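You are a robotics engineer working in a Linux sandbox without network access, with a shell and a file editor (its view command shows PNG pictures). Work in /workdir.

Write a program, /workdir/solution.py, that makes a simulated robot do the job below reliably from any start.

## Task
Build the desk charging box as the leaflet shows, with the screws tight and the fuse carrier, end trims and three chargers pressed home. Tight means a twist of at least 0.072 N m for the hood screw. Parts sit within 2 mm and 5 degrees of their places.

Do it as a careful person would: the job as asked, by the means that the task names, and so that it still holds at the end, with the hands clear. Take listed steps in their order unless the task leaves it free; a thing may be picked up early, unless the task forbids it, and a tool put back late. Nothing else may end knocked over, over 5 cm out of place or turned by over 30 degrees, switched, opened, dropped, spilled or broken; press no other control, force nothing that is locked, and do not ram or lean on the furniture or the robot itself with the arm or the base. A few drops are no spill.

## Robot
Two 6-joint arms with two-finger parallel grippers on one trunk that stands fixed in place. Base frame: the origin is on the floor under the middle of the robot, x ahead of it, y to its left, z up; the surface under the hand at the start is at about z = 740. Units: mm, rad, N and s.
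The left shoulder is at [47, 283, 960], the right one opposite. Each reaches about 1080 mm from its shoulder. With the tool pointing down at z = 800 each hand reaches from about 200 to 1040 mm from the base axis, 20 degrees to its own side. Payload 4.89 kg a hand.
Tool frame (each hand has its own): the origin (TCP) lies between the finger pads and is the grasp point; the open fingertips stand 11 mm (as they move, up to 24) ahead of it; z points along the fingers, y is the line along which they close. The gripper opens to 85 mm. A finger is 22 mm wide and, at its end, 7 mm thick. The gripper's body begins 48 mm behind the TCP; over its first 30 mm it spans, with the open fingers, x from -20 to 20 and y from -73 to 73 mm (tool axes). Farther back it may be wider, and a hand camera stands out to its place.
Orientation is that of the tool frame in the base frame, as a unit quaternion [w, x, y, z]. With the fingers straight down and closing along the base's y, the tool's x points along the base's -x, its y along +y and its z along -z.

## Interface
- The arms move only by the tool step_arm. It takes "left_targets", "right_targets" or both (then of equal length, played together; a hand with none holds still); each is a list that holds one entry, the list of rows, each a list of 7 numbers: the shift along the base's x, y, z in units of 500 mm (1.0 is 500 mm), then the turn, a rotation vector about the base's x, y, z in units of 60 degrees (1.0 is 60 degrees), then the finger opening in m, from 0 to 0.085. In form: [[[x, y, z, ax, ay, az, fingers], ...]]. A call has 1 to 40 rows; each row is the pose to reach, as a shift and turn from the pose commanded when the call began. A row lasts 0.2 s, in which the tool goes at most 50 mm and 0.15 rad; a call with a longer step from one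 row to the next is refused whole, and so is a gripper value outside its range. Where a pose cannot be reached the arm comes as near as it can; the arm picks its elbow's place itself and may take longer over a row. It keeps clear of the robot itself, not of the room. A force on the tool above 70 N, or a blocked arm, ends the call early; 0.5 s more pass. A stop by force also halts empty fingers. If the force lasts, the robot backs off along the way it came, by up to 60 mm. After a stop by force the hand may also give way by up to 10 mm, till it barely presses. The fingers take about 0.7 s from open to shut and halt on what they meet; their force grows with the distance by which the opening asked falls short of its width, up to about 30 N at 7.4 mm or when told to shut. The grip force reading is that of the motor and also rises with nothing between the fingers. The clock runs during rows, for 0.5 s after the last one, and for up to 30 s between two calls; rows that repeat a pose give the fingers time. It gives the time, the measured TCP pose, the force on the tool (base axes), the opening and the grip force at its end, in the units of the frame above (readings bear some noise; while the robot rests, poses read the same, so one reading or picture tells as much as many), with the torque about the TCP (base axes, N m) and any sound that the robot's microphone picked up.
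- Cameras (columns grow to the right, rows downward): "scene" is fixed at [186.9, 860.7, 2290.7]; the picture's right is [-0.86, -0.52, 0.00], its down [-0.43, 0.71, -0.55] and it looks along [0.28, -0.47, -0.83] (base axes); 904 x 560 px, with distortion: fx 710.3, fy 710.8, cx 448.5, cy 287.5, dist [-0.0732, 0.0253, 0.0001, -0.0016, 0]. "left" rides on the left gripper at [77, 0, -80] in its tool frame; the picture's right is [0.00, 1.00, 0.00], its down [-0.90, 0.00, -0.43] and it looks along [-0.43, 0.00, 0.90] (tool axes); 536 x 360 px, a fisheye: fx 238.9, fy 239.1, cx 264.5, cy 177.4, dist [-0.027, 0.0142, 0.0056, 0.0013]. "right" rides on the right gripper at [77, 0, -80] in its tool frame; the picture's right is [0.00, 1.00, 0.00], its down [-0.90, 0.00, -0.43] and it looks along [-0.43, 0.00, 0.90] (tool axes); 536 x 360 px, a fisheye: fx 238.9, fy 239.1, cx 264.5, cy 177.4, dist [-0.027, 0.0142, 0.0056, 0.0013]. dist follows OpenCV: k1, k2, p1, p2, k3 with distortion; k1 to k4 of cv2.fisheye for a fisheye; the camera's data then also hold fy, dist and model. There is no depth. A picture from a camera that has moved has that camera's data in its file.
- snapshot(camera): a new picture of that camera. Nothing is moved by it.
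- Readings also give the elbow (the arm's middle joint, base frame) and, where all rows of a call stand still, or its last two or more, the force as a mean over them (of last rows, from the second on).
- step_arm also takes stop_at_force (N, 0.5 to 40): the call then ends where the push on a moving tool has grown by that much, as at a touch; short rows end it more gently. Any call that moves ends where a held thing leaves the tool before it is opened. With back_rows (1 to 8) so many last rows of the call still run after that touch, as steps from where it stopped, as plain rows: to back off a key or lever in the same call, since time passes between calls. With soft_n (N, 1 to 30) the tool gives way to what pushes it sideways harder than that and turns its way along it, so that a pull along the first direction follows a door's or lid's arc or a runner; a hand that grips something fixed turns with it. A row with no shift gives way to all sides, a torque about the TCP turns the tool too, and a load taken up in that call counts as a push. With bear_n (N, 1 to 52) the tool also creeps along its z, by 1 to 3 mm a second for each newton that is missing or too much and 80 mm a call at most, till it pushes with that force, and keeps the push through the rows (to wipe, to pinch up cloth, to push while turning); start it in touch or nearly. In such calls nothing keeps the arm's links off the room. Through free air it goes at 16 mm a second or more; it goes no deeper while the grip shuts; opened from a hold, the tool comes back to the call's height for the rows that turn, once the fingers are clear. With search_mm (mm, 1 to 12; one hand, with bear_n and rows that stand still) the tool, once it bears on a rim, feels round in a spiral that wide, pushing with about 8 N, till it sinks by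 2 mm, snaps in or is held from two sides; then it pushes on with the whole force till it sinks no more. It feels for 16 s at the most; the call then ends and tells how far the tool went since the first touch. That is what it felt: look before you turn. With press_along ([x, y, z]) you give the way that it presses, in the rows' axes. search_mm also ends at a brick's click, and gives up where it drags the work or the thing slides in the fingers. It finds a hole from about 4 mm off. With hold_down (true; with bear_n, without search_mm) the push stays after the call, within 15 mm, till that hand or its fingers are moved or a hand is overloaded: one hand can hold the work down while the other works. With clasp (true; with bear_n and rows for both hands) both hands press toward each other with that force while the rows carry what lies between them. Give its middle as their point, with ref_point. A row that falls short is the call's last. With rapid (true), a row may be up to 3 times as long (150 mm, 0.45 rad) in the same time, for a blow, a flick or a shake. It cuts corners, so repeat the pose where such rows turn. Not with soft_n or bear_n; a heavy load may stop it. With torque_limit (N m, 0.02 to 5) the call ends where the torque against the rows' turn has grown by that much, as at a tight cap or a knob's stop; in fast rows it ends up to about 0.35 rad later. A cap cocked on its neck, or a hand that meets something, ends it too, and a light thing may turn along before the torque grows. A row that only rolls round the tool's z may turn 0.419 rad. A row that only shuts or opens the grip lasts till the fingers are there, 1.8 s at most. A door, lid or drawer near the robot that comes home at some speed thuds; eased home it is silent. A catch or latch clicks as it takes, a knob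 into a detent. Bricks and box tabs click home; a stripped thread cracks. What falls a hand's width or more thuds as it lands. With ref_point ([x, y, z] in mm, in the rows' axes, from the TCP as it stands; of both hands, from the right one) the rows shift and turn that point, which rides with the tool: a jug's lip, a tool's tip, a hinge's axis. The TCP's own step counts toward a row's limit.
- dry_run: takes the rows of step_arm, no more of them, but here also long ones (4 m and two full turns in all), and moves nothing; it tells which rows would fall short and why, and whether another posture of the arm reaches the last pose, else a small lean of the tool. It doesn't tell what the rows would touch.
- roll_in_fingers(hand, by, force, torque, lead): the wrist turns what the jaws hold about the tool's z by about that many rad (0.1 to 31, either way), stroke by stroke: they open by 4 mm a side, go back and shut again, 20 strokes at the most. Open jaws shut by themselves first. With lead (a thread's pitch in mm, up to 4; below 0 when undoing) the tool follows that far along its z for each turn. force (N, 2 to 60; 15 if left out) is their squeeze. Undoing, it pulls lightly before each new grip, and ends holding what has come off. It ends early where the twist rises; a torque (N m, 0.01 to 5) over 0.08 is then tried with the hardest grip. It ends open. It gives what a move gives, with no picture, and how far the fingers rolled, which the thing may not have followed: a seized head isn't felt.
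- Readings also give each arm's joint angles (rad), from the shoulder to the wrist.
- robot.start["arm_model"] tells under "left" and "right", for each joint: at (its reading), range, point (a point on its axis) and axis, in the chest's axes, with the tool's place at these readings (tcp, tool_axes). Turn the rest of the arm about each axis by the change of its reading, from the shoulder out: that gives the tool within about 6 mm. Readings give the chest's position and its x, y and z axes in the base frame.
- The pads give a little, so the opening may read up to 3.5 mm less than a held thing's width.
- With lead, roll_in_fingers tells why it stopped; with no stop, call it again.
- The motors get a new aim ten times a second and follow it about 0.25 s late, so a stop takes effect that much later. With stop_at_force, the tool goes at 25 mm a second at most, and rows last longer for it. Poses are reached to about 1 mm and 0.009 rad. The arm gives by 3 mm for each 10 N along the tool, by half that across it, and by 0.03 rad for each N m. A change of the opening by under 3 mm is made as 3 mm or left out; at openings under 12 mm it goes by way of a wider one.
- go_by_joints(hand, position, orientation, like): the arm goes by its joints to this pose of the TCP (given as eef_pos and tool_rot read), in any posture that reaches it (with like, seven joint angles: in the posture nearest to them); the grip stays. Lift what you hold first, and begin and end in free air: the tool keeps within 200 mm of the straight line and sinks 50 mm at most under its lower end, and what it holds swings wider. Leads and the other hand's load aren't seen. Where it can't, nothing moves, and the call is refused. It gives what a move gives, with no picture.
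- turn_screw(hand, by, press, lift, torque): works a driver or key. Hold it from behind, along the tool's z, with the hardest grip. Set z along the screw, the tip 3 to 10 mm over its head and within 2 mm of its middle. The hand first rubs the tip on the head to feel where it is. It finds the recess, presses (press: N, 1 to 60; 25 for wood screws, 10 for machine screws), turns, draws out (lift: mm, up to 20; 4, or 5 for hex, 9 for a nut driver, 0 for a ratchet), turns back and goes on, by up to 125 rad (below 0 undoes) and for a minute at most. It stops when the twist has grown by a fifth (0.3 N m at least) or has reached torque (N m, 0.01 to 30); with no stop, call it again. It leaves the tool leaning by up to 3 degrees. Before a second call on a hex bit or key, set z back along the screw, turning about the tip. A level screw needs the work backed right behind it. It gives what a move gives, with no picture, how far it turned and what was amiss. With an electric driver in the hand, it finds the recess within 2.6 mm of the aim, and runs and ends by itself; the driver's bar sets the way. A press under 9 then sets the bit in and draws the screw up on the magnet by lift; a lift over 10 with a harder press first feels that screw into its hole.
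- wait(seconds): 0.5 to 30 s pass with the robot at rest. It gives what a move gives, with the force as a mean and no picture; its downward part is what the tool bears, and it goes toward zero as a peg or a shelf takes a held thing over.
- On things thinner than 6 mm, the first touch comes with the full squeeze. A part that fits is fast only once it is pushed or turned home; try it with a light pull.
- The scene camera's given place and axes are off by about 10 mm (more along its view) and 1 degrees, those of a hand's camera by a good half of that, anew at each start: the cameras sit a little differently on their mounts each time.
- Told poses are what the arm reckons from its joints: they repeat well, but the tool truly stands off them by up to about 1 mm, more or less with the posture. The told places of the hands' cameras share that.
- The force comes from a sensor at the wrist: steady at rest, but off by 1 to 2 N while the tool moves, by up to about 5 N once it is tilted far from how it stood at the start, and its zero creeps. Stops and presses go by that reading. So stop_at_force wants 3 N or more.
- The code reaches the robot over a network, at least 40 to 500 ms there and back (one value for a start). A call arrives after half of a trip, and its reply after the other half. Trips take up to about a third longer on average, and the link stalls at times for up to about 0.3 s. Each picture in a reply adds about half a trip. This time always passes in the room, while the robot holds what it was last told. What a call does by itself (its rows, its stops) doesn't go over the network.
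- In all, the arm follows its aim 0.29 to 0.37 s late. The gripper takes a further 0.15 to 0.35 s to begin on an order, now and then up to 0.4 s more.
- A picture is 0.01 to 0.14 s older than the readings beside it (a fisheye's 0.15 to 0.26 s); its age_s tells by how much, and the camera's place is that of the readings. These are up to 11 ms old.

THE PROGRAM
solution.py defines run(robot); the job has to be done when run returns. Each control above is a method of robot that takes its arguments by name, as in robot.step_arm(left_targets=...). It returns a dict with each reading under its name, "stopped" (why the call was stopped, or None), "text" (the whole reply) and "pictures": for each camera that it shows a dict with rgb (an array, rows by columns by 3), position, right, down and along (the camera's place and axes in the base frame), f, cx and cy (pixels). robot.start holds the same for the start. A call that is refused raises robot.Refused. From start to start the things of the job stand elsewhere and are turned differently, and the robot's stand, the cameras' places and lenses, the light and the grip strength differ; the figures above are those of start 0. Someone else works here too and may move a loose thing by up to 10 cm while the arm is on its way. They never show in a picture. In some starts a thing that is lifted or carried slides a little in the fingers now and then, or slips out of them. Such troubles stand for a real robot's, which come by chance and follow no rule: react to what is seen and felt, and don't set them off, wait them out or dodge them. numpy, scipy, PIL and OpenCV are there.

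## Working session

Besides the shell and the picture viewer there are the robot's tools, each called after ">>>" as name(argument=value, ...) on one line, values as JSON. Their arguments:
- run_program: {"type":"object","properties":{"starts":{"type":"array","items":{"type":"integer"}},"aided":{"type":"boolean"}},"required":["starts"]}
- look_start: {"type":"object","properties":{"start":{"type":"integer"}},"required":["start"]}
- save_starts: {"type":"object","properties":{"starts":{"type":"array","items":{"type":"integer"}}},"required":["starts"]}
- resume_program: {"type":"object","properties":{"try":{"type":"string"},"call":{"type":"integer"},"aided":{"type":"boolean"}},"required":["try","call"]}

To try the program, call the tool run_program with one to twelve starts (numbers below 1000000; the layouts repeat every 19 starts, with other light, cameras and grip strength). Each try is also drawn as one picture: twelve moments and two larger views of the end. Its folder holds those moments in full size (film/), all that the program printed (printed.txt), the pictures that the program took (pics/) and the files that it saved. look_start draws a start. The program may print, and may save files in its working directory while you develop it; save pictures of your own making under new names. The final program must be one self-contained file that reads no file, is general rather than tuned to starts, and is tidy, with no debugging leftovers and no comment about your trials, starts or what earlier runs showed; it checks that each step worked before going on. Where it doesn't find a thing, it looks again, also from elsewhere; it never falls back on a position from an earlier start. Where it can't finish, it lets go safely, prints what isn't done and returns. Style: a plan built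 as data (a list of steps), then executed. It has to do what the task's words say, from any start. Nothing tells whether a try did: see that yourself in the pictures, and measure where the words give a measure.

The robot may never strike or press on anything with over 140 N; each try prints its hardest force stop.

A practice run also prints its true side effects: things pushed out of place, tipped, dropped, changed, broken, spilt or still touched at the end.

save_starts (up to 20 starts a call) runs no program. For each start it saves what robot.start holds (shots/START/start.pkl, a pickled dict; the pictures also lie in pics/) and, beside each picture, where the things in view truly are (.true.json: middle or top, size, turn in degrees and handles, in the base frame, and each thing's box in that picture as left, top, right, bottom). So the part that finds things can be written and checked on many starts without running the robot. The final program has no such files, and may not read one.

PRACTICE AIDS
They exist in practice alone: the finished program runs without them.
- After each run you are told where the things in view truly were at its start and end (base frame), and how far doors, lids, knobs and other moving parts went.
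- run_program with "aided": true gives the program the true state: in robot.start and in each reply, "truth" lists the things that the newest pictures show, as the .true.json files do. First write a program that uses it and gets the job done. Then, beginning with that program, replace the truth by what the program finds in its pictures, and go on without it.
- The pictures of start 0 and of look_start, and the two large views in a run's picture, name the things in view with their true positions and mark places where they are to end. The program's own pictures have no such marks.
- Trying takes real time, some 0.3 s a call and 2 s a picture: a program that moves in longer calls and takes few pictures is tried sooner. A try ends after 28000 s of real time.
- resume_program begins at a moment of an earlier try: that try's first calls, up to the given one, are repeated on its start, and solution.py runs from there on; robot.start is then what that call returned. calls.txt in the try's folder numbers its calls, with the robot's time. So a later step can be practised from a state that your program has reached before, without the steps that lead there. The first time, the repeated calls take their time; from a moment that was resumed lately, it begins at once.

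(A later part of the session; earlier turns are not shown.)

>>> run_program(starts=[95,96,97,98,99,100,101,102,103,104,105,106])

```text
start 95: the program ran to its end; ended at 2042 s after 932 calls; force stops 0; side effects: none; picture: runs/037_start95/film.png
truly, at the start (base frame, mm): charging box foot middle [672.0, 5.0, 762.0], turned -94.0 degrees; green busbar middle [797.0, -15.0, 767.0], turned -90.0 degrees; brown busbar middle [833.0, -15.0, 771.0], turned -90.0 degrees; blue busbar middle [869.0, -15.0, 771.0], turned -90.0 degrees; fuse block middle [685.0, 438.0, 761.0], turned -110.0 degrees; switch module middle [744.0, 365.0, 774.0], turned -91.0 degrees; socket module middle [676.0, 359.0, 772.0], turned -128.0 degrees; socket module middle [924.0, 361.0, 772.0], turned -175.0 degrees; socket module middle [918.0, 204.0, 768.0], turned -79.0 degrees; usb module middle [769.0, 297.0, 772.0], turned 105.0 degrees; window hood middle [933.0, -15.0, 775.0], turned -90.0 degrees; fuse carrier middle [797.0, 226.0, 756.0], turned -87.0 degrees; hood screw middle [690.0, -281.0, 760.0], turned -90.0 degrees; hood screw middle [689.0, -315.0, 760.0], turned -90.0 degrees; hood screw middle [689.0, -349.0, 760.0], turned -90.0 degrees; hood screw middle [651.0, -459.0, 743.0], turned 125.0 degrees
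truly, at the end (base frame, mm): charging box foot middle [673.0, 4.0, 762.0], turned -94.0 degrees; switch module middle [679.0, 73.0, 770.0], turned -94.0 degrees; socket module middle [672.0, -30.0, 768.0], turned -94.0 degrees; socket module middle [675.0, 22.0, 768.0], turned -94.0 degrees; socket module middle [668.0, -82.0, 768.0], turned -94.0 degrees; usb module middle [664.0, -134.0, 768.0], turned 86.0 degrees; window hood middle [673.0, -6.0, 771.0], turned -94.0 degrees; fuse carrier middle [682.0, 121.0, 776.0], turned 86.0 degrees; end trim middle [661.0, -174.0, 793.0], turned 86.0 degrees; end trim middle [685.0, 163.0, 793.0], turned 86.0 degrees; cube charger middle [668.0, -82.0, 793.0], turned -94.0 degrees; cube charger middle [672.0, -30.0, 793.0], turned -94.0 degrees; cube charger middle [675.0, 22.0, 793.0], turned -94.0 degrees
fit fuse block: the fingers met something on their way to the fuse block
start screw: the screw left the fingers
The charging box is built.

start 96: the program ran to its end; ended at 2870 s after 1132 calls; force stops 0; side effects: none; picture: runs/037_start96/film.png
truly, at the start (base frame, mm): charging box foot middle [600.0, -14.0, 762.0], turned -92.0 degrees; green busbar middle [697.0, -15.0, 767.0], turned -90.0 degrees; brown busbar middle [733.0, -15.0, 771.0], turned -90.0 degrees; blue busbar middle [769.0, -15.0, 771.0], turned -90.0 degrees; fuse block middle [729.0, 235.0, 765.0], turned -178.0 degrees; switch module middle [707.0, 418.0, 774.0], turned 36.0 degrees; socket module middle [801.0, 438.0, 766.0], turned 144.0 degrees; socket module middle [811.0, 349.0, 772.0], turned 52.0 degrees; socket module middle [564.0, 315.0, 766.0], turned -86.0 degrees; usb module middle [644.0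, 294.0, 772.0], turned -95.0 degrees; window hood middle [833.0, -15.0, 775.0], turned -90.0 degrees; fuse carrier middle [562.0, 217.0, 754.0], turned -102.0 degrees; hood screw middle [680.0, -294.0, 755.0], turned 54.0 degrees; hood screw middle [590.0, -314.0, 760.0], turned -90.0 degrees; hood screw middle [676.0, -339.0, 755.0], turned -144.0 degrees; hood screw middle [582.0, -486.0, 743.0], turned -38.0 degrees
truly, at the end (base frame, mm): charging box foot middle [599.0, -14.0, 762.0], turned -92.0 degrees; switch module middle [602.0, 55.0, 770.0], turned -92.0 degrees; socket module middle [599.0, -48.0, 768.0], turned -92.0 degrees; socket module middle [600.0, 4.0, 768.0], turned -92.0 degrees; usb module middle [595.0, -153.0, 768.0], turned -92.0 degrees; window hood middle [599.0, -23.0, 771.0], turned -92.0 degrees; fuse carrier middle [604.0, 104.0, 776.0], turned 88.0 degrees; end trim middle [594.0, -192.0, 793.0], turned 88.0 degrees; end trim middle [604.0, 145.0, 793.0], turned -92.0 degrees; cube charger middle [597.0, -100.0, 793.0], turned -92.0 degrees; cube charger middle [599.0, -48.0, 793.0], turned -92.0 degrees; cube charger middle [600.0, 4.0, 793.0], turned -92.0 degrees
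fit brown bar: the brown bar left the fingers
fit fuse block: the fingers did not close on the fuse block
fit fuse carrier: the fuse carrier does not show where it was
fit usb: the usb left the fingers
start screw: the screw left the fingers
The charging box is built.

start 97: the program ran to its end; ended at 1945 s after 962 calls; force stops 0; side effects: none; picture: runs/037_start97/film.png
truly, at the start (base frame, mm): charging box foot middle [562.0, 67.0, 762.0], turned 109.0 degrees; green busbar middle [747.0, 35.0, 767.0], turned -90.0 degrees; brown busbar middle [783.0, 35.0, 771.0], turned -90.0 degrees; blue busbar middle [819.0, 35.0, 771.0], turned -90.0 degrees; fuse block middle [823.0, 474.0, 765.0], turned -43.0 degrees; switch module middle [664.0, 402.0, 774.0], turned -67.0 degrees; socket module middle [676.0, 503.0, 766.0], turned 136.0 degrees; socket module middle [810.0, 366.0, 772.0], turned 85.0 degrees; socket module middle [831.0, 255.0, 766.0], turned -98.0 degrees; usb module middle [745.0, 330.0, 772.0], turned -90.0 degrees; window hood middle [883.0, 35.0, 775.0], turned -90.0 degrees; fuse carrier middle [689.0, 302.0, 758.0], turned 82.0 degrees; hood screw middle [640.0, -230.0, 760.0], turned -90.0 degrees; hood screw middle [640.0, -264.0, 760.0], turned -90.0 degrees; hood screw middle [733.0, -301.0, 756.0], turned 60.0 degrees; hood screw middle [629.0, -385.0, 756.0], turned 113.0 degrees
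truly, at the end (base frame, mm): charging box foot middle [561.0, 67.0, 762.0], turned 110.0 degrees; fuse block middle [602.0, -44.0, 761.0], turned -70.0 degrees; switch module middle [586.0, 1.0, 770.0], turned -70.0 degrees; socket module middle [550.0, 99.0, 768.0], turned 110.0 degrees; socket module middle [568.0, 50.0, 768.0], turned 110.0 degrees; socket module middle [532.0, 148.0, 768.0], turned 110.0 degrees; usb module middle [515.0, 197.0, 768.0], turned 110.0 degrees; window hood middle [559.0, 76.0, 771.0], turned 110.0 degrees; fuse carrier middle [602.0, -44.0, 776.0], turned -70.0 degrees; end trim middle [617.0, -83.0, 793.0], turned -69.0 degrees; end trim middle [501.0, 234.0, 793.0], turned 110.0 degrees; cube charger middle [550.0, 99.0, 793.0], turned 110.0 degrees; cube charger middle [533.0, 148.0, 793.0], turned 110.0 degrees; cube charger middle [568.0, 50.0, 793.0], turned 110.0 degrees
start screw: the screw left the fingers
start screw: the screw turned in the fingers
The charging box is built.

start 98: the program ran to its end; ended at 2182 s after 1050 calls; force stops 0; side effects: none; picture: runs/037_start98/film.png
truly, at the start (base frame, mm): charging box foot middle [537.0, -34.0, 762.0], turned 105.0 degrees; green busbar middle [747.0, -65.0, 767.0], turned -90.0 degrees; brown busbar middle [783.0, -65.0, 771.0], turned -90.0 degrees; blue busbar middle [819.0, -65.0, 771.0], turned -90.0 degrees; fuse block middle [676.0, 294.0, 765.0], turned 43.0 degrees; switch module middle [650.0, 414.0, 763.0], turned -85.0 degrees; socket module middle [882.0, 388.0, 766.0], turned 131.0 degrees; socket module middle [856.0, 295.0, 772.0], turned 163.0 degrees; socket module middle [845.0, 215.0, 772.0], turned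 -90.0 degrees; usb module middle [710.0, 201.0, 772.0], turned 57.0 degrees; window hood middle [883.0, -65.0, 775.0], turned -90.0 degrees; fuse carrier middle [604.0, 204.0, 753.0], turned -180.0 degrees; hood screw middle [640.0, -330.0, 760.0], turned -90.0 degrees; hood screw middle [640.0, -398.0, 760.0], turned -90.0 degrees; end trim middle [697.0, -350.0, 758.0], turned 0.0 degrees; end trim middle [697.0, -445.0, 758.0], turned 0.0 degrees
truly, at the end (base frame, mm): charging box foot middle [537.0, -34.0, 762.0], turned 106.0 degrees; switch module middle [556.0, -102.0, 770.0], turned 105.0 degrees; socket module middle [514.0, 49.0, 768.0], turned 106.0 degrees; socket module middle [542.0, -51.0, 768.0], turned 106.0 degrees; socket module middle [528.0, -1.0, 768.0], turned 105.0 degrees; usb module middle [500.0, 99.0, 768.0], turned 106.0 degrees; window hood middle [535.0, -25.0, 771.0], turned 105.0 degrees; fuse carrier middle [569.0, -148.0, 776.0], turned 105.0 degrees; end trim middle [490.0, 138.0, 793.0], turned 105.0 degrees; end trim middle [580.0, -188.0, 793.0], turned 105.0 degrees; cube charger middle [514.0, 49.0, 793.0], turned 106.0 degrees; cube charger middle [528.0, -1.0, 793.0], turned 105.0 degrees; cube charger middle [542.0, -51.0, 793.0], turned 105.0 degrees
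fit brown bar: the brown bar left the fingers
fit switch: the switch left the fingers
fit socket: the socket left the fingers
fit socket: the socket does not sit in its seat
The charging box is built.

start 99: the program ran to its end; ended at 1752 s after 785 calls; force stops 0; side effects: none; picture: runs/037_start99/film.png
truly, at the start (base frame, mm): charging box foot middle [597.0, -97.0, 762.0], turned -116.0 degrees; green busbar middle [787.0, -72.0, 767.0], turned -92.0 degrees; brown busbar middle [823.0, -73.0, 771.0], turned -92.0 degrees; blue busbar middle [859.0, -75.0, 771.0], turned -92.0 degrees; fuse block middle [665.0, 319.0, 765.0], turned -31.0 degrees; switch module middle [799.0, 303.0, 774.0], turned -54.0 degrees; socket module middle [920.0, 349.0, 772.0], turned 28.0 degrees; socket module middle [893.0, 281.0, 772.0], turned -90.0 degrees; socket module middle [892.0, 171.0, 766.0], turned -179.0 degrees; usb module middle [763.0, 213.0, 772.0], turned 140.0 degrees; window hood middle [923.0, -77.0, 775.0], turned -92.0 degrees; fuse carrier middle [655.0, 139.0, 746.0], turned 10.0 degrees; hood screw middle [690.0, -330.0, 760.0], turned -90.0 degrees; hood screw middle [653.0, -388.0, 743.0], turned 105.0 degrees; hood screw middle [690.0, -398.0, 760.0], turned -90.0 degrees; hood screw middle [689.0, -464.0, 755.0], turned -101.0 degrees
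truly, at the end (base frame, mm): charging box foot middle [597.0, -97.0, 762.0], turned -116.0 degrees; switch module middle [627.0, -35.0, 770.0], turned -116.0 degrees; socket module middle [605.0, -81.0, 768.0], turned -115.0 degrees; socket module middle [582.0, -128.0, 768.0], turned -116.0 degrees; socket module middle [561.0, -175.0, 768.0], turned -116.0 degrees; usb module middle [538.0, -222.0, 768.0], turned 65.0 degrees; window hood middle [593.0, -106.0, 771.0], turned -115.0 degrees; fuse carrier middle [648.0, 9.0, 776.0], turned -116.0 degrees; hood screw middle [652.0, 54.0, 788.0], turned 132.0 degrees; hood screw middle [680.0, 41.0, 788.0], turned 135.0 degrees; end trim middle [747.0, -350.0, 758.0], turned 0.0 degrees; end trim middle [747.0, -445.0, 758.0], turned 0.0 degrees; cube charger middle [827.0, -342.0, 778.0], turned -90.0 degrees; cube charger middle [827.0, -410.0, 778.0], turned -90.0 degrees; cube charger middle [827.0, -478.0, 778.0], turned -90.0 degrees
start screw: the screw left the fingers
start screw: the fingers do not get at the screw
start screw: the fingers do not get at the screw
start screw: the fingers do not get at the screw
start screw: the fingers do not get at the screw
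start screw: the fingers do not get at the screw
start screw: the fingers do not get at the screw
start screw: the fingers do not get at the screw
start screw: the fingers do not get at the screw
start screw: the fingers do not get at the screw
start screw: the fingers do not get at the screw
start screw: the fingers do not get at the screw
start screw: the fingers do not get at the screw
Not done: start screw, tighten screw, tighten screw, tighten screw, tighten screw, fit trim, press trim, fit trim, press trim, fit charger, press charger, fit charger, press charger, fit charger, press charger

start 100: the program ran to its end; ended at 2268 s after 919 calls; force stops 0; side effects: none; picture: runs/037_start100/film.png
truly, at the start (base frame, mm): charging box foot middle [526.0, 99.0, 762.0], turned 73.0 degrees; green busbar middle [697.0, 85.0, 767.0], turned -90.0 degrees; brown busbar middle [733.0, 85.0, 771.0], turned -90.0 degrees; blue busbar middle [769.0, 85.0, 771.0], turned -90.0 degrees; fuse block middle [584.0, 521.0, 765.0], turned -133.0 degrees; switch module middle [842.0, 322.0, 768.0], turned -119.0 degrees; socket module middle [795.0, 495.0, 772.0], turned -90.0 degrees; socket module middle [795.0, 430.0, 772.0], turned -90.0 degrees; socket module middle [620.0, 445.0, 772.0], turned -90.0 degrees; usb module middle [695.0, 380.0, 772.0], turned -90.0 degrees; window hood middle [833.0, 85.0, 775.0], turned -90.0 degrees; fuse carrier middle [673.0, 336.0, 758.0], turned -91.0 degrees; hood screw middle [590.0, -180.0, 760.0], turned -90.0 degrees; hood screw middle [590.0, -214.0, 760.0], turned -90.0 degrees; hood screw middle [590.0, -248.0, 760.0], turned -90.0 degrees; hood screw middle [558.0, -381.0, 743.0], turned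 -89.0 degrees
truly, at the end (base frame, mm): charging box foot middle [527.0, 97.0, 762.0], turned 73.0 degrees; switch module middle [507.0, 30.0, 770.0], turned -107.0 degrees; socket module middle [522.0, 80.0, 768.0], turned 73.0 degrees; socket module middle [553.0, 179.0, 768.0], turned 73.0 degrees; socket module middle [537.0, 130.0, 768.0], turned 73.0 degrees; usb module middle [568.0, 228.0, 768.0], turned -107.0 degrees; window hood middle [529.0, 105.0, 771.0], turned 73.0 degrees; fuse carrier middle [492.0, -16.0, 776.0], turned 72.0 degrees; end trim middle [480.0, -57.0, 793.0], turned 73.0 degrees; end trim middle [579.0, 266.0, 793.0], turned 73.0 degrees; cube charger middle [522.0, 80.0, 793.0], turned 73.0 degrees; cube charger middle [553.0, 179.0, 793.0], turned 73.0 degrees; cube charger middle [537.0, 130.0, 793.0], turned 73.0 degrees
fit fuse block: the other hand does not get at the fuse block
The charging box is built.

start 101: the program ran to its end; ended at 2777 s after 1142 calls; force stops 0; side effects: none; picture: runs/037_start101/film.png
truly, at the start (base frame, mm): charging box foot middle [557.0, -35.0, 762.0], turned -85.0 degrees; green busbar middle [697.0, -15.0, 767.0], turned -90.0 degrees; brown busbar middle [733.0, -15.0, 771.0], turned -90.0 degrees; blue busbar middle [769.0, -15.0, 771.0], turned -90.0 degrees; fuse block middle [584.0, 356.0, 765.0], turned -36.0 degrees; switch module middle [706.0, 433.0, 768.0], turned -154.0 degrees; socket module middle [811.0, 419.0, 772.0], turned 44.0 degrees; socket module middle [795.0, 330.0, 772.0], turned -90.0 degrees; socket module middle [795.0, 265.0, 772.0], turned -90.0 degrees; usb module middle [702.0, 293.0, 772.0], turned 99.0 degrees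; window hood middle [833.0, -15.0, 775.0], turned -90.0 degrees; fuse carrier middle [695.0, 206.0, 746.0], turned 103.0 degrees; hood screw middle [557.0, -273.0, 743.0], turned -94.0 degrees; hood screw middle [679.0, -295.0, 755.0], turned -146.0 degrees; hood screw middle [590.0, -348.0, 760.0], turned -90.0 degrees; hood screw middle [594.0, -459.0, 755.0], turned 114.0 degrees
truly, at the end (base frame, mm): charging box foot middle [558.0, -35.0, 762.0], turned -85.0 degrees; fuse block middle [547.0, 82.0, 761.0], turned -85.0 degrees; switch module middle [552.0, 34.0, 770.0], turned 96.0 degrees; socket module middle [556.0, -17.0, 768.0], turned -85.0 degrees; usb module middle [571.0, -173.0, 768.0], turned 95.0 degrees; window hood middle [559.0, -44.0, 771.0], turned -85.0 degrees; fuse carrier middle [547.0, 82.0, 776.0], turned -85.0 degrees; end trim middle [575.0, -213.0, 793.0], turned 95.0 degrees; end trim middle [543.0, 124.0, 793.0], turned 96.0 degrees; cube charger middle [566.0, -121.0, 793.0], turned -85.0 degrees; cube charger middle [561.0, -69.0, 793.0], turned -85.0 degrees; cube charger middle [556.0, -17.0, 793.0], turned -85.0 degrees
fit brown bar: the brown bar left the fingers
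fit blue bar: the blue bar left the fingers
fit fuse block: the fuse block left the fingers
The charging box is built.

start 102: the program ran to its end; ended at 1930 s after 940 calls; force stops 0; side effects: none; picture: runs/037_start102/film.png
truly, at the start (base frame, mm): charging box foot middle [551.0, -59.0, 762.0], turned 84.0 degrees; green busbar middle [747.0, -65.0, 767.0], turned -90.0 degrees; brown busbar middle [783.0, -65.0, 771.0], turned -90.0 degrees; blue busbar middle [819.0, -65.0, 771.0], turned -90.0 degrees; fuse block middle [670.0, 269.0, 765.0], turned 32.0 degrees; switch module middle [727.0, 359.0, 774.0], turned 163.0 degrees; socket module middle [864.0, 369.0, 772.0], turned -78.0 degrees; socket module middle [848.0, 285.0, 772.0], turned -87.0 degrees; socket module middle [852.0, 220.0, 772.0], turned -87.0 degrees; usb module middle [664.0, 121.0, 761.0], turned 118.0 degrees; window hood middle [883.0, -65.0, 775.0], turned -90.0 degrees; fuse carrier middle [697.0, 210.0, 758.0], turned 41.0 degrees; hood screw middle [640.0, -330.0, 760.0], turned -90.0 degrees; hood screw middle [640.0, -364.0, 760.0], turned -90.0 degrees; hood screw middle [640.0, -398.0, 760.0], turned -90.0 degrees; hood screw middle [737.0, -511.0, 756.0], turned 16.0 degrees
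truly, at the end (base frame, mm): charging box foot middle [553.0, -59.0, 762.0], turned 84.0 degrees; switch module middle [546.0, -129.0, 770.0], turned 84.0 degrees; socket module middle [557.0, -24.0, 768.0], turned 84.0 degrees; socket module middle [562.0, 27.0, 768.0], turned 84.0 degrees; socket module middle [551.0, -76.0, 768.0], turned 84.0 degrees; usb module middle [567.0, 78.0, 768.0], turned 84.0 degrees; window hood middle [554.0, -50.0, 771.0], turned 84.0 degrees; fuse carrier middle [541.0, -177.0, 776.0], turned -96.0 degrees; end trim middle [537.0, -218.0, 793.0], turned 84.0 degrees; end trim middle [571.0, 118.0, 793.0], turned 84.0 degrees; cube charger middle [562.0, 27.0, 793.0], turned 84.0 degrees; cube charger middle [557.0, -24.0, 793.0], turned 84.0 degrees; cube charger middle [551.0, -76.0, 793.0], turned 84.0 degrees
The charging box is built.

start 103: the program ran to its end; ended at 2351 s after 1054 calls; force stops 0; side effects: none; picture: runs/037_start103/film.png
truly, at the start (base frame, mm): charging box foot middle [520.0, 78.0, 762.0], turned -62.0 degrees; green busbar middle [697.0, 85.0, 767.0], turned -90.0 degrees; brown busbar middle [733.0, 85.0, 771.0], turned -90.0 degrees; blue busbar middle [769.0, 85.0, 771.0], turned -90.0 degrees; fuse block middle [626.0, 488.0, 765.0], turned -15.0 degrees; switch module middle [728.0, 494.0, 774.0], turned 130.0 degrees; socket module middle [795.0, 495.0, 772.0], turned -90.0 degrees; socket module middle [845.0, 431.0, 766.0], turned -70.0 degrees; socket module middle [760.0, 299.0, 767.0], turned -90.0 degrees; usb module middle [576.0, 396.0, 772.0], turned -26.0 degrees; window hood middle [833.0, 85.0, 775.0], turned -90.0 degrees; fuse carrier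 middle [611.0, 307.0, 746.0], turned -120.0 degrees; hood screw middle [751.0, -137.0, 743.0], turned 87.0 degrees; hood screw middle [557.0, -201.0, 748.0], turned -126.0 degrees; hood screw middle [590.0, -248.0, 760.0], turned -90.0 degrees; hood screw middle [595.0, -341.0, 756.0], turned 160.0 degrees
truly, at the end (base frame, mm): charging box foot middle [521.0, 76.0, 762.0], turned -62.0 degrees; fuse block middle [467.0, 181.0, 761.0], turned -62.0 degrees; switch module middle [488.0, 138.0, 770.0], turned 118.0 degrees; socket module middle [513.0, 92.0, 768.0], turned -62.0 degrees; socket module middle [537.0, 47.0, 768.0], turned -63.0 degrees; socket module middle [561.0, 1.0, 768.0], turned -62.0 degrees; usb module middle [585.0, -46.0, 768.0], turned -63.0 degrees; window hood middle [526.0, 68.0, 771.0], turned -62.0 degrees; fuse carrier middle [467.0, 181.0, 776.0], turned 117.0 degrees; end trim middle [447.0, 218.0, 793.0], turned 118.0 degrees; end trim middle [604.0, -82.0, 793.0], turned -63.0 degrees; cube charger middle [513.0, 92.0, 793.0], turned -62.0 degrees; cube charger middle [561.0, 1.0, 793.0], turned -62.0 degrees; cube charger middle [537.0, 47.0, 793.0], turned -63.0 degrees
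fit switch: the fingers did not close on the switch
The charging box is built.

start 104: the program ran to its end; ended at 2325 s after 1062 calls; force stops 0; side effects: none; picture: runs/037_start104/film.png
truly, at the start (base frame, mm): charging box foot middle [623.0, -61.0, 762.0], turned -90.0 degrees; green busbar middle [747.0, -65.0, 767.0], turned -90.0 degrees; brown busbar middle [783.0, -65.0, 771.0], turned -90.0 degrees; blue busbar middle [819.0, -65.0, 771.0], turned -90.0 degrees; fuse block middle [813.0, 292.0, 765.0], turned -18.0 degrees; switch module middle [712.0, 314.0, 774.0], turned 3.0 degrees; socket module middle [775.0, 389.0, 766.0], turned 150.0 degrees; socket module middle [766.0, 210.0, 772.0], turned -57.0 degrees; socket module middle [845.0, 180.0, 772.0], turned -73.0 degrees; usb module middle [606.0, 198.0, 766.0], turned 46.0 degrees; window hood middle [873.0, -83.0, 775.0], turned 90.0 degrees; fuse carrier middle [669.0, 160.0, 746.0], turned 60.0 degrees; hood screw middle [640.0, -330.0, 760.0], turned -90.0 degrees; hood screw middle [603.0, -323.0, 743.0], turned 178.0 degrees; hood screw middle [640.0, -398.0, 760.0], turned -90.0 degrees; hood screw middle [597.0, -520.0, 743.0], turned -160.0 degrees
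truly, at the end (base frame, mm): charging box foot middle [623.0, -61.0, 762.0], turned -91.0 degrees; switch module middle [624.0, 8.0, 770.0], turned -91.0 degrees; socket module middle [623.0, -147.0, 768.0], turned -91.0 degrees; socket module middle [624.0, -43.0, 768.0], turned -91.0 degrees; socket module middle [623.0, -95.0, 768.0], turned -91.0 degrees; usb module middle [622.0, -199.0, 768.0], turned 89.0 degrees; window hood middle [623.0, -70.0, 771.0], turned -91.0 degrees; fuse carrier middle [625.0, 58.0, 776.0], turned -90.0 degrees; end trim middle [621.0, -239.0, 793.0], turned 89.0 degrees; end trim middle [626.0, 99.0, 793.0], turned 89.0 degrees; cube charger middle [623.0, -147.0, 793.0], turned -91.0 degrees; cube charger middle [623.0, -95.0, 793.0], turned -91.0 degrees; cube charger middle [624.0, -43.0, 793.0], turned -91.0 degrees
fit socket: the socket left the fingers
start screw: the screw left the fingers
start screw: the screw left the fingers
start screw: the screw left the fingers
The charging box is built.

start 105: the program ran to its end; ended at 2428 s after 1051 calls; force stops 0; side effects: none; picture: runs/037_start105/film.png
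truly, at the start (base frame, mm): charging box foot middle [668.0, 98.0, 762.0], turned 125.0 degrees; green busbar middle [847.0, 85.0, 767.0], turned -90.0 degrees; brown busbar middle [883.0, 85.0, 771.0], turned -90.0 degrees; blue busbar middle [919.0, 85.0, 771.0], turned -90.0 degrees; fuse block middle [877.0, 359.0, 765.0], turned 79.0 degrees; switch module middle [835.0, 505.0, 774.0], turned -13.0 degrees; socket module middle [948.0, 529.0, 772.0], turned 121.0 degrees; socket module middle [937.0, 448.0, 772.0], turned -85.0 degrees; socket module middle [949.0, 356.0, 772.0], turned 122.0 degrees; usb module middle [744.0, 394.0, 772.0], turned 44.0 degrees; window hood middle [983.0, 85.0, 775.0], turned -90.0 degrees; fuse carrier middle [730.0, 340.0, 758.0], turned -79.0 degrees; end trim middle [797.0, -200.0, 758.0], turned 0.0 degrees; end trim middle [811.0, -315.0, 758.0], turned -48.0 degrees; cube charger middle [877.0, -192.0, 778.0], turned -90.0 degrees; cube charger middle [877.0, -260.0, 778.0], turned -90.0 degrees
truly, at the end (base frame, mm): charging box foot middle [669.0, 97.0, 762.0], turned 124.0 degrees; switch module middle [708.0, 39.0, 770.0], turned -56.0 degrees; socket module middle [651.0, 125.0, 768.0], turned 124.0 degrees; socket module middle [622.0, 168.0, 768.0], turned 124.0 degrees; socket module middle [680.0, 82.0, 768.0], turned 124.0 degrees; usb module middle [592.0, 212.0, 768.0], turned -56.0 degrees; window hood middle [664.0, 105.0, 771.0], turned 124.0 degrees; fuse carrier middle [736.0, -1.0, 776.0], turned 124.0 degrees; end trim middle [758.0, -36.0, 793.0], turned -57.0 degrees; end trim middle [570.0, 245.0, 793.0], turned -56.0 degrees; cube charger middle [622.0, 168.0, 793.0], turned 124.0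 degrees; cube charger middle [651.0, 125.0, 793.0], turned 124.0 degrees; cube charger middle [680.0, 82.0, 793.0], turned 124.0 degrees
start screw: the screw left the fingers
fit charger: the charger left the fingers
The charging box is built.

start 106: the program ran to its end; ended at 2077 s after 1008 calls; force stops 0; side effects: none; picture: runs/037_start106/film.png
truly, at the start (base frame, mm): charging box foot middle [541.0, -56.0, 762.0], turned 118.0 degrees; green busbar middle [697.0, -65.0, 767.0], turned -90.0 degrees; brown busbar middle [733.0, -65.0, 771.0], turned -90.0 degrees; blue busbar middle [769.0, -65.0, 771.0], turned -90.0 degrees; fuse block middle [670.0, 296.0, 765.0], turned -23.0 degrees; switch module middle [706.0, 407.0, 768.0], turned -101.0 degrees; socket module middle [819.0, 395.0, 766.0], turned -41.0 degrees; socket module middle [878.0, 293.0, 762.0], turned 178.0 degrees; socket module middle [567.0, 318.0, 772.0], turned -43.0 degrees; usb module middle [677.0, 224.0, 772.0], turned 35.0 degrees; window hood middle [824.0, 42.0, 775.0], turned -88.0 degrees; fuse carrier middle [615.0, 205.0, 758.0], turned -73.0 degrees; hood screw middle [573.0, -343.0, 760.0], turned -80.0 degrees; hood screw middle [579.0, -377.0, 760.0], turned -80.0 degrees; hood screw middle [585.0, -410.0, 760.0], turned -80.0 degrees; hood screw middle [589.0, -496.0, 755.0], turned -99.0 degrees
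truly, at the end (base frame, mm): charging box foot middle [539.0, -59.0, 762.0], turned 119.0 degrees; switch module middle [573.0, -121.0, 770.0], turned 119.0 degrees; socket module middle [524.0, -29.0, 768.0], turned 119.0 degrees; socket module middle [499.0, 16.0, 768.0], turned 119.0 degrees; socket module middle [549.0, -75.0, 768.0], turned 119.0 degrees; usb module middle [473.0, 62.0, 768.0], turned -61.0 degrees; window hood middle [535.0, -52.0, 771.0], turned 119.0 degrees; fuse carrier middle [597.0, -163.0, 776.0], turned -62.0 degrees; end trim middle [617.0, -200.0, 793.0], turned 119.0 degrees; end trim middle [454.0, 97.0, 793.0], turned 118.0 degrees; cube charger middle [524.0, -29.0, 793.0], turned 119.0 degrees; cube charger middle [549.0, -75.0, 793.0], turned 119.0 degrees; cube charger middle [499.0, 16.0, 793.0], turned 119.0 degrees
tighten screw: the screw did not come tight
The charging box is built.
```

```bash
cd /workdir && ls && ls runs/037_start99 && tail -30 runs/037_start99/printed.txt && cmp solution.py dev/final_v1.py && echo same; ls runs/037_start99/pics | tail -20; ls runs/037_start99/film
```

```text
dev
pics
runs
shots
solution.py
src
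start0
calls.txt
film
film.png
pics
printed.txt
solution.py
start screw: the screw left the fingers
start screw: the fingers do not get at the screw
start screw: the fingers do not get at the screw
start screw: the fingers do not get at the screw
start screw: the fingers do not get at the screw
start screw: the fingers do not get at the screw
start screw: the fingers do not get at the screw
start screw: the fingers do not get at the screw
start screw: the fingers do not get at the screw
start screw: the fingers do not get at the screw
start screw: the fingers do not get at the screw
start screw: the fingers do not get at the screw
start screw: the fingers do not get at the screw
Not done: start screw, tighten screw, tighten screw, tighten screw, tighten screw, fit trim, press trim, fit trim, press trim, fit charger, press charger, fit charger, press charger, fit charger, press charger
same
817_right.json
817_right.png
821_right.json
821_right.png
824_right.json
824_right.png
829_right.json
829_right.png
831_right.json
831_right.png
833_right.json
833_right.png
835_right.json
835_right.png
837_right.json
837_right.png
841_right.json
841_right.png
843_right.json
843_right.png
00_0s.png
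01_64s.png
02_126s.png
03_197s.png
04_284s.png
05_405s.png
06_630s.png
07_865s.png
08_1068s.png
09_1249s.png
10_1546s.png
11_1752s.png
```

```bash
cd /workdir && wc -l src/*.py && cat src/k_hands.py
```

```text
   184 src/a_geometry.py
   123 src/b_shape.py
   101 src/c_parts.py
   119 src/d_camera.py
   377 src/e_fit.py
   106 src/f_screws.py
   123 src/f_tchart.py
   152 src/g_arm.py
   136 src/h_grasps.py
   216 src/i_cell.py
   180 src/j_eyes.py
   219 src/j_finder.py
   345 src/k_hands.py
   204 src/m_fitter.py
   214 src/n_screwer.py
   100 src/p_plan.py
  2899 total


# ---------------------------------------------------------------- taking, handing over and setting down

IN_FINGERS = (4, 0.2, 4, 0.01, 0.1, 0.01)
HELD_FIRMLY = (2, 0.1, 0.03, 0.004, 0.002, 0.004)
ATTITUDES = np.array([pose(rotation) for rotation in Rotation.random(1500, random_state=0).as_matrix()])


@dataclass(eq=False)
class Pick:
    arm: Arm
    grasp: Grasp
    play: float                 # how far each finger stands off while the hand is open
    cost: float
    target: np.ndarray = None   # where the thing is to be set down


def awkwardness(arm, tool):
    joints = arm.solve(tool)
    return (180 - tilt(tool)) / 90 + 0.05 * abs(joints[5]) + 0.3 * (abs(joints[5]) > 2.7) + max(0.0, 0.4 - joints[2])


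def cheapest(picks):
    return sorted((pick for pick in picks if pick), key=lambda pick: pick.cost)


class Hands(Finder):
    """Picks things up, passes them from hand to hand and sets them down."""

    def whim(self, arm):
        """An extra cost that makes a step which keeps failing try the other hand and other grasps."""
        return (self.troubles > 1) * (1.5 * (arm is self.arms[self.troubles % 2]) + 0.3 * self.rng.random())

    def pick_with(self, arm, grasp, place, obstacles):
        """The way to take a thing that lies at this place with this grasp, or None."""
        tool = place @ grasp.tool
        ways = tool, back(tool, 35), moved(tool, 20 * Z)
        if tilt(tool) < 105 or not all(self.posture_fits(arm, way, obstacles) for way in ways):
            return None
        for play in (7.0, 4.5, 3.0):
            room = swept_hand(grasp.width, play).at(moved(tool, grasp.grounded * 1.5 * Z)).clearance(obstacles, 5)
            if room > 1.5:
                tightness = (7 - play) / 12 + (5 - room) / 12
                return Pick(arm, grasp, play, grasp.cost + awkwardness(arm, tool) + tightness + self.whim(arm))
        return None

    def hold_with(self, arm, grasp, target, obstacles):
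        """The way to set a thing down at the target with this grasp, or None."""
        tool = target @ grasp.tool
        ways = tool, moved(tool, 45 * Z), back(tool, 35)
        if tilt(tool) < 105 or not all(self.posture_fits(arm, way, obstacles) for way in ways):
            return None
        for play in (4.0, 2.5):
            if swept_hand(grasp.width, play).at(tool).clearance(obstacles, 5) > 1.2:
                return Pick(arm, grasp, play, grasp.cost + awkwardness(arm, tool) + (4 - play) / 10, target)
        return None

    def picks(self, thing, obstacles=None):
        obstacles = obstacles or self.obstacles(thing)
        if thing.kind == "screw":
            grasps = head_grasps() if tilt(thing.place) < 30 else screw_grasps(thing.place)
        else:
            grasps = grasps_of(thing.kind)
        return cheapest(self.pick_with(arm, grasp, thing.place, obstacles) for arm in self.arms for grasp in grasps)

    def holds(self, thing, ways):
        """Of these pairs of grasp and target, those that a hand can manage."""
        obstacles = self.obstacles(thing)
        return cheapest(self.hold_with(arm, grasp, target, obstacles) for arm in self.arms for grasp, target in ways)

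    def close_on(self, thing, pick):
        arm, grasp = pick.arm, pick.grasp
        tool = thing.place @ grasp.tool
        nearest = carry(inverse(tool) @ thing.place, thing.shape.bulk.corners())[..., 2].min()
        near = back(tool, min(max(0.0, finger_reach(grasp.width) - nearest) + 6, gap(arm.tool, tool)[0]))
        stopped = arm.slide(near)
        if not stopped:
            arm.settle(near, tool[:3, 2], 0.5 if thing.kind == "screw" else 0.8)
            stopped = arm.feel(back(tool, -6.0 * grasp.grounded), pace=1.5 if thing.kind == "screw" else 5)
        if stopped and gap(arm.tool, tool)[0] > (4.5 if grasp.grounded else 2.5):
            self.back_out(arm, 45)
            raise thing.missed(f"the fingers met something on their way to the {thing.kind}")
        if grasp.grounded:
            arm.bear(8)
        off = (inverse(tool) @ arm.tool)[:3, 3]
        arm.fingers(0)
        width = arm.opening + 1 if grasp.rough else grasp.width
        if not arm.holds(width):
            arm.fingers(grasp.width + 2 * pick.play)
            self.back_out(arm, 45)
            raise thing.missed(f"the fingers did not close on the {thing.kind}")
        arm.held, arm.grip, arm.width = thing, grasp.tool @ shift(off[0], 0, off[2]), width
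        thing.seat, thing.fast, thing.misses = None, False, 0

    def take(self, thing, pick):
        arm = pick.arm
        log("take", thing.kind, arm.name, pick.grasp.width, desc(pick.grasp.tool), pick.play)
        arm.asked = min(OPEN, pick.grasp.width + 2 * pick.play)
        tool, obstacles = thing.place @ pick.grasp.tool, self.obstacles(thing)
        ways = (35,) if thing.kind == "screw" else (65, 50, 35)
        self.go(arm, next(back(tool, d) for d in ways if d == 35 or self.posture_fits(arm, back(tool, d), obstacles)))
        self.confirm(thing, self.picture(arm))
        self.close_on(thing, pick)
        self.lift(arm, 75 if thing.kind == "driver" else 35)
        if not pick.grasp.rough:
            self.check_hold(arm)

    def lift(self, arm, height):
        joints = self.raised(arm, arm.tool, arm.tool[2, 3] + height)
        if joints is not None:
            arm.slide(arm.forward(joints), pace=15)

    def check_hold(self, arm, view=None):
        """Makes sure that the thing is still in the fingers, and finds how it sits there."""
        thing, view = arm.held, view or self.picture(arm)
        place, pads = view.tool @ inverse(arm.grip), view.tool @ shift(z=finger_reach(arm.width) - 10)
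        if thing.kind == "screw":
            seen = glints(carry(place, (0, 0, 8)), 14, [view], None)
            score, place = fit_screw(place, seen, (2, 0.2, 0.3, 0.002, 0.002, 0.002), view.tool)
        elif thing.kind == "driver":
            moves = displacements(pads, steps(6, 2), [0], steps(12, 1.5) + 3, Y, steps(6, 1.5))
            score, place = hunt(thing.shape, place, [view], None, moves, (4, 2, 4, 0.03, 0.1, 0.03), view.tool)
        elif thing.kind.endswith("bar"):
            return
        else:
            moves = displacements(pads, steps(9, 1.5), [0], steps(9, 1.5) + 3, Y, steps(12, 4))
            firm = refine(thing.shape, place, [view], None, HELD_FIRMLY, view.tool, (4, 3, 2, 1.5))
            score, place = hunt(thing.shape, place, [view], None, moves, IN_FINGERS, view.tool)
            log("  firm %.2f free %.2f" % (support(thing.shape, firm, [view]), score), rel(firm, place))
            if score < 1.12 * support(thing.shape, firm, [view]) + 0.02:
                score, place = support(thing.shape, firm, [view]), firm
            if score < 0.45 and thing.shape.radius < 50:
                self.check_far_slide(arm, view, score)
        log("  in hand %.2f" % score, rel(view.tool @ inverse(arm.grip), place))
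        if score > 0.3:
            arm.grip = inverse(place) @ view.tool

    def check_far_slide(self, arm, view, score):
        """Gives up a hold if the thing shows much better far from where it should sit in the fingers."""
        thing, meant = arm.held, view.tool @ inverse(arm.grip)
        pads = view.tool @ shift(z=finger_reach(arm.width) - 10)
        moves = displacements(pads, steps(6, 2), [0], steps(16, 2), Y, steps(24, 6))
        slid = [about(view.tool, shift(x)) @ meant for x in steps(36, 12)]
        better, place = max((hunt(thing.shape, way, [view], None, moves, IN_FINGERS, view.tool) for way in slid),
                            key=lambda pair: pair[0])
        log("  far slide %.2f" % better, rel(meant, place))
        if better > max(0.33, 1.3 * score):
            arm.grip = inverse(place) @ view.tool
            raise Trouble(f"the {thing.kind} has slid far in the fingers")
        if better < 0.3 * 0.85 ** self.troubles:
            raise Trouble(f"the {thing.kind} does not show in the fingers")

    def let_go(self, arm, play):
        thing, arm.held = arm.held, None
        thing.place, thing.doubtful = arm.tool @ inverse(arm.grip), True
        arm.fingers(arm.width + 2 * play)
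        self.back_out(arm, 40)

    def back_out(self, arm, distance):
        for way in (distance, 0.75 * distance, 0.5 * distance):
            if arm.solve(back(arm.tool, way)) is not None:
                return arm.slide(back(arm.tool, way), pace=20)
        return self.lift(arm, distance)

    # ---- from hand to hand

    def meeting(self, thing, giver, grasp, taker):
        """A pose of the thing at which both hands can hold it, or None."""
        held, wanted = grasp.tool, taker.grasp.tool
        giving = Boxes.union([hand_boxes(grasp.width), swept_hand(grasp.width, 4)]).at(held)
        if giving.clearance(swept_hand(taker.grasp.width, 5).at(wanted), 5) < 1.5:
            return None
        obstacles, trials = self.obstacles(thing), []
        pointing = np.array([(ATTITUDES @ tool)[:, :3, 2] for tool in (held, wanted)])
        facing = (pointing[0] - pointing[1])[:, 1] * giver.sign
        front = carry(self.table[0], (self.table[1][0], 0, 0))[0]
        spots = (front + 170, 0, 930), (front + 170, 0, 1010), (min(front + 280, 640), 0, 1000)
        for attitude, spot in itertools.product(ATTITUDES[(pointing[..., 2].max(0) < 0.42) & (facing > -0.2)], spots):
            place = moved(attitude, spot) @ shift(*-thing.shape.middle)
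            tools = (giver, place @ held), (taker.arm, place @ wanted)
            postures = [arm.solve(tool) for arm, tool in tools]
            if all(joints is not None for joints in postures):
                cost = sum(((180 - tilt(tool)) / 90) ** 2 + 0.3 * (joints[4] - np.pi / 2) ** 2 + 0.03 * joints[5] ** 2
                           for (_, tool), joints in zip(tools, postures))
                trials.append((cost + spot[2] / 500, place, tools, postures))
        for _, place, tools, postures in sorted(trials, key=lambda trial: trial[0])[:60]:
            links = [arm.links(joints) for (arm, _), joints in zip(tools, postures)]
            hands = [hand_boxes(OPEN).at(tool) for _, tool in tools]
            if (links[0].clearance(links[1], 60) > 45
                    and all(a.clearance(b, 30) > 20 for a, b in zip(links, hands[::-1]))
                    and Boxes.union([*hands, thing.shape.bulk.at(place)]).clearance(obstacles) > 25
                    and all(self.posture_fits(arm, back(tool, d), obstacles, 20)
                            for arm, tool in tools for d in (0, 80))):
                return place
        return None

    def feel_head(self, arm, screw, grasp):
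        """Touches the head of a screw that the other hand holds out, as a camera tells its depth too roughly."""
        tool = screw.place @ grasp.tool
        touching = back(tool, SCREW_LENGTH - HEAD_HELD_FROM + finger_reach(0) - finger_reach(HEAD))
        arm.asked = 0.0
        self.go(arm, back(tool, 25), alone=False)
        arm.slide(back(touching, 5), pace=8)
        if not arm.feel(back(touching, -8), pace=0.7):
            self.back_out(arm, 45)
            raise Trouble("the other hand does not find the screw's head")
        log("  head felt", (inverse(touching) @ arm.tool)[:3, 3].round(1))
        screw.place = screw.place @ shift(z=-(inverse(touching) @ arm.tool)[2, 3])
        self.back_out(arm, 8)

    def hand_over(self, giver, taker, place):
        thing, arm = giver.held, taker.arm
        log("hand over to", taker.grasp.width, desc(taker.grasp.tool), "at", desc(place))
        self.go(giver, place @ giver.grip)
        self.check_hold(giver)
        thing.place = giver.tool @ inverse(giver.grip)
        tool, views = thing.place @ taker.grasp.tool, []
        if thing.kind == "screw":
            self.feel_head(arm, thing, taker.grasp)
            arm.fingers(HEAD + 10)
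            score, seen = fit_screw(thing.place, glints(thing.centre, 14, [self.picture(arm)], None),
                                    (3, 3, 0.01, 0.01, 0.01, 0.01), thing.place, (2, 1.2, 0.5, 0.1))
        else:
            arm.asked = min(OPEN, taker.grasp.width + 10)
            for roll in (-50 * np.sign(arm.solve(tool)[5] + 1e-6), 0):
                with contextlib.suppress(NoWay):
                    self.go(arm, back(tool, 60) @ turn(Z, roll), alone=False)
                    views.append(self.picture(arm))
            score, seen = self.adjust(thing, views, None, (3, 3, 3, 0.03, 0.03, 0.03))
        log("  taker sees %.2f" % score, rel(thing.place, seen))
        if score < 0.3 * 0.8 ** self.troubles or gap(arm.tool, tool)[0] > 70:
            raise Trouble(f"the other hand does not get at the {thing.kind}")
        thing.place = seen
        self.close_on(thing, Pick(arm, taker.grasp, 5.0, 0.0))
        giver.held = None
        giver.fingers(giver.width + 8)
        self.back_out(giver, 70)
        self.check_hold(arm)

    # ---- getting a thing into the right hold

    def present_hold(self, arm, target):
        """The way to set the held thing down at the target as it now sits in the fingers, or None."""
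        return self.hold_with(arm, Grasp(arm.grip, arm.width, 0.0), target, self.obstacles(arm.held))

    def fetch(self, thing, holds):
        """Gets the thing into a hand by one of these holds. Gives that hold."""
        if not holds:
            raise Trouble(f"no hand has room to set the {thing.kind} in its place")
        arm = self.holder(thing)
        if arm is not None and self.troubles < 2:
            for hold in holds:
                if (hold.arm is arm and arm.holds(hold.grasp.width) and max(gap(hold.grasp.tool, arm.grip)) < 10
                        and self.present_hold(arm, hold.target)):
                    return hold
        self.free_hands()
        for _ in range(4):
            self.locate(thing)
            obstacles = self.obstacles(thing)
            direct = [(self.pick_with(hold.arm, hold.grasp, thing.place, obstacles), hold) for hold in holds]
            direct = [(pick, hold) for pick, hold in direct if pick]
            if direct:
                pick, hold = min(direct, key=lambda pair: pair[0].cost + pair[1].cost)
                self.take(thing, pick)
                return hold
            picks = self.picks(thing)
            pairs = [(pick, hold) for pick in picks[:80] for hold in holds[:60]
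                     if pick.arm is not hold.arm and not pick.grasp.rough and not hold.grasp.grounded]
            for pick, hold in sorted(pairs, key=lambda pair: pair[0].cost + pair[1].cost)[:1500]:
                place = self.meeting(thing, pick.arm, pick.grasp, hold)
                if place is not None:
                    self.take(thing, pick)
                    self.hand_over(pick.arm, hold, place)
                    return hold
            self.free_up(thing, picks)
        raise Trouble(f"the {thing.kind} cannot be got into a useful hold")

    def free_up(self, thing, picks):
        """Moves the thing to a free spot or, where no finger gets at it, moves a part that is in the way."""
        if not picks:
            near = sorted((other for other in self.lying(thing) if other.seat is None and other.kind in PARTS),
                          key=lambda other: other.shape.bulk.at(other.place).distances(thing.centre).min())[:3]
            blocker = next((other for other in near if self.picks(thing, self.obstacles(thing, other))), None)
            if blocker is None:
                raise thing.missed(f"the fingers do not get at the {thing.kind}")
            self.locate(blocker)
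            thing, picks = blocker, self.picks(blocker)
        for pick in picks[:12]:
            if self.parking(thing, pick.arm, pick.grasp):
                self.take(thing, pick)
                return self.set_aside(pick.arm)
        raise Trouble(f"there is no way to move the {thing.kind} aside")

    def parking(self, thing, arm, grasp):
        """A hold that lays the thing on a free part of the table, upright if that can be, or None."""
        obstacles = self.obstacles(thing)
        standing = obstacles.only(obstacles.corners()[..., 2].max(1) > TABLE + 1)
        frame, xs, ys = self.table
        spots = grid(np.arange(xs[0] + 70, xs[1], 30), np.arange(ys[0] + 50, ys[1] - 70, 30), [TABLE + 10])
        spots = carry(frame, spots.reshape(-1, 3))
        room = standing.distances(spots).min(1)
        handy = np.linalg.norm(spots - (560, -300 * arm.sign, TABLE), axis=1) + 4 * np.maximum(0, 110 - room)
        spots = spots[room > 65][np.argsort(handy[room > 65])]
        small = thing.kind == "screw"
        if small:
            rests = [DOWN @ inverse(grasp.tool)]
        else:
            rests = sorted(map(pose, CUBE_TURNS), key=lambda rest: 30 * (tilt(rest) > 1) - tilt(rest @ grasp.tool))
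            rests = [rest for rest in rests if tilt(rest @ grasp.tool) > 115
                     and abs(rest[2, :3]) @ (thing.shape.high - thing.shape.low) < 60]
        for rest, spot, yaw in itertools.product(rests[:8], spots[:40:2], (0, 90, -90, 180)):
            target = turn(Z, yaw - heading(rest @ grasp.tool @ inverse(DOWN))) @ pose(rest[:3, :3])
            corners = thing.shape.bulk.at(target).corners().reshape(-1, 3)
            fingertips = finger_boxes(grasp.width).at(target @ grasp.tool).bottom() - 2
            lowest = min(corners[:, 2].min(), fingertips if small else np.inf)
            target[:3, 3] = (*(spot - corners.mean(0))[:2], TABLE - lowest)
            if thing.shape.bulk.at(target).clearance(standing, 40) > 35:
                hold = self.hold_with(arm, grasp, target, obstacles)
                if hold:
                    return hold
        return None

    def free_hands(self):
        for arm in self.arms:
            if arm.held is not None:
                self.set_aside(arm)

    def set_aside(self, arm):
        thing = arm.held
        hold = self.parking(thing, arm, Grasp(arm.grip, arm.width, 0.0))
        if hold is None:
            raise Trouble(f"there is no free spot for the {thing.kind}")
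        log("set aside", thing.kind, desc(hold.target))
        tool = hold.target @ arm.grip
        self.go(arm, moved(tool, 30 * Z))
        if not arm.feel(moved(tool, 8 * Z), pace=5):
            arm.feel(moved(tool, -8 * Z), pace=1)
        self.let_go(arm, hold.play)

    def put_down(self, arm):
        """Lowers a held thing onto whatever is under it and lets go."""
        if arm.held is not None:
            arm.feel(moved(arm.tool, (TABLE - arm.load().at(arm.tool).bottom() - 8) * Z), pace=2)
            self.let_go(arm, 5.0)
```

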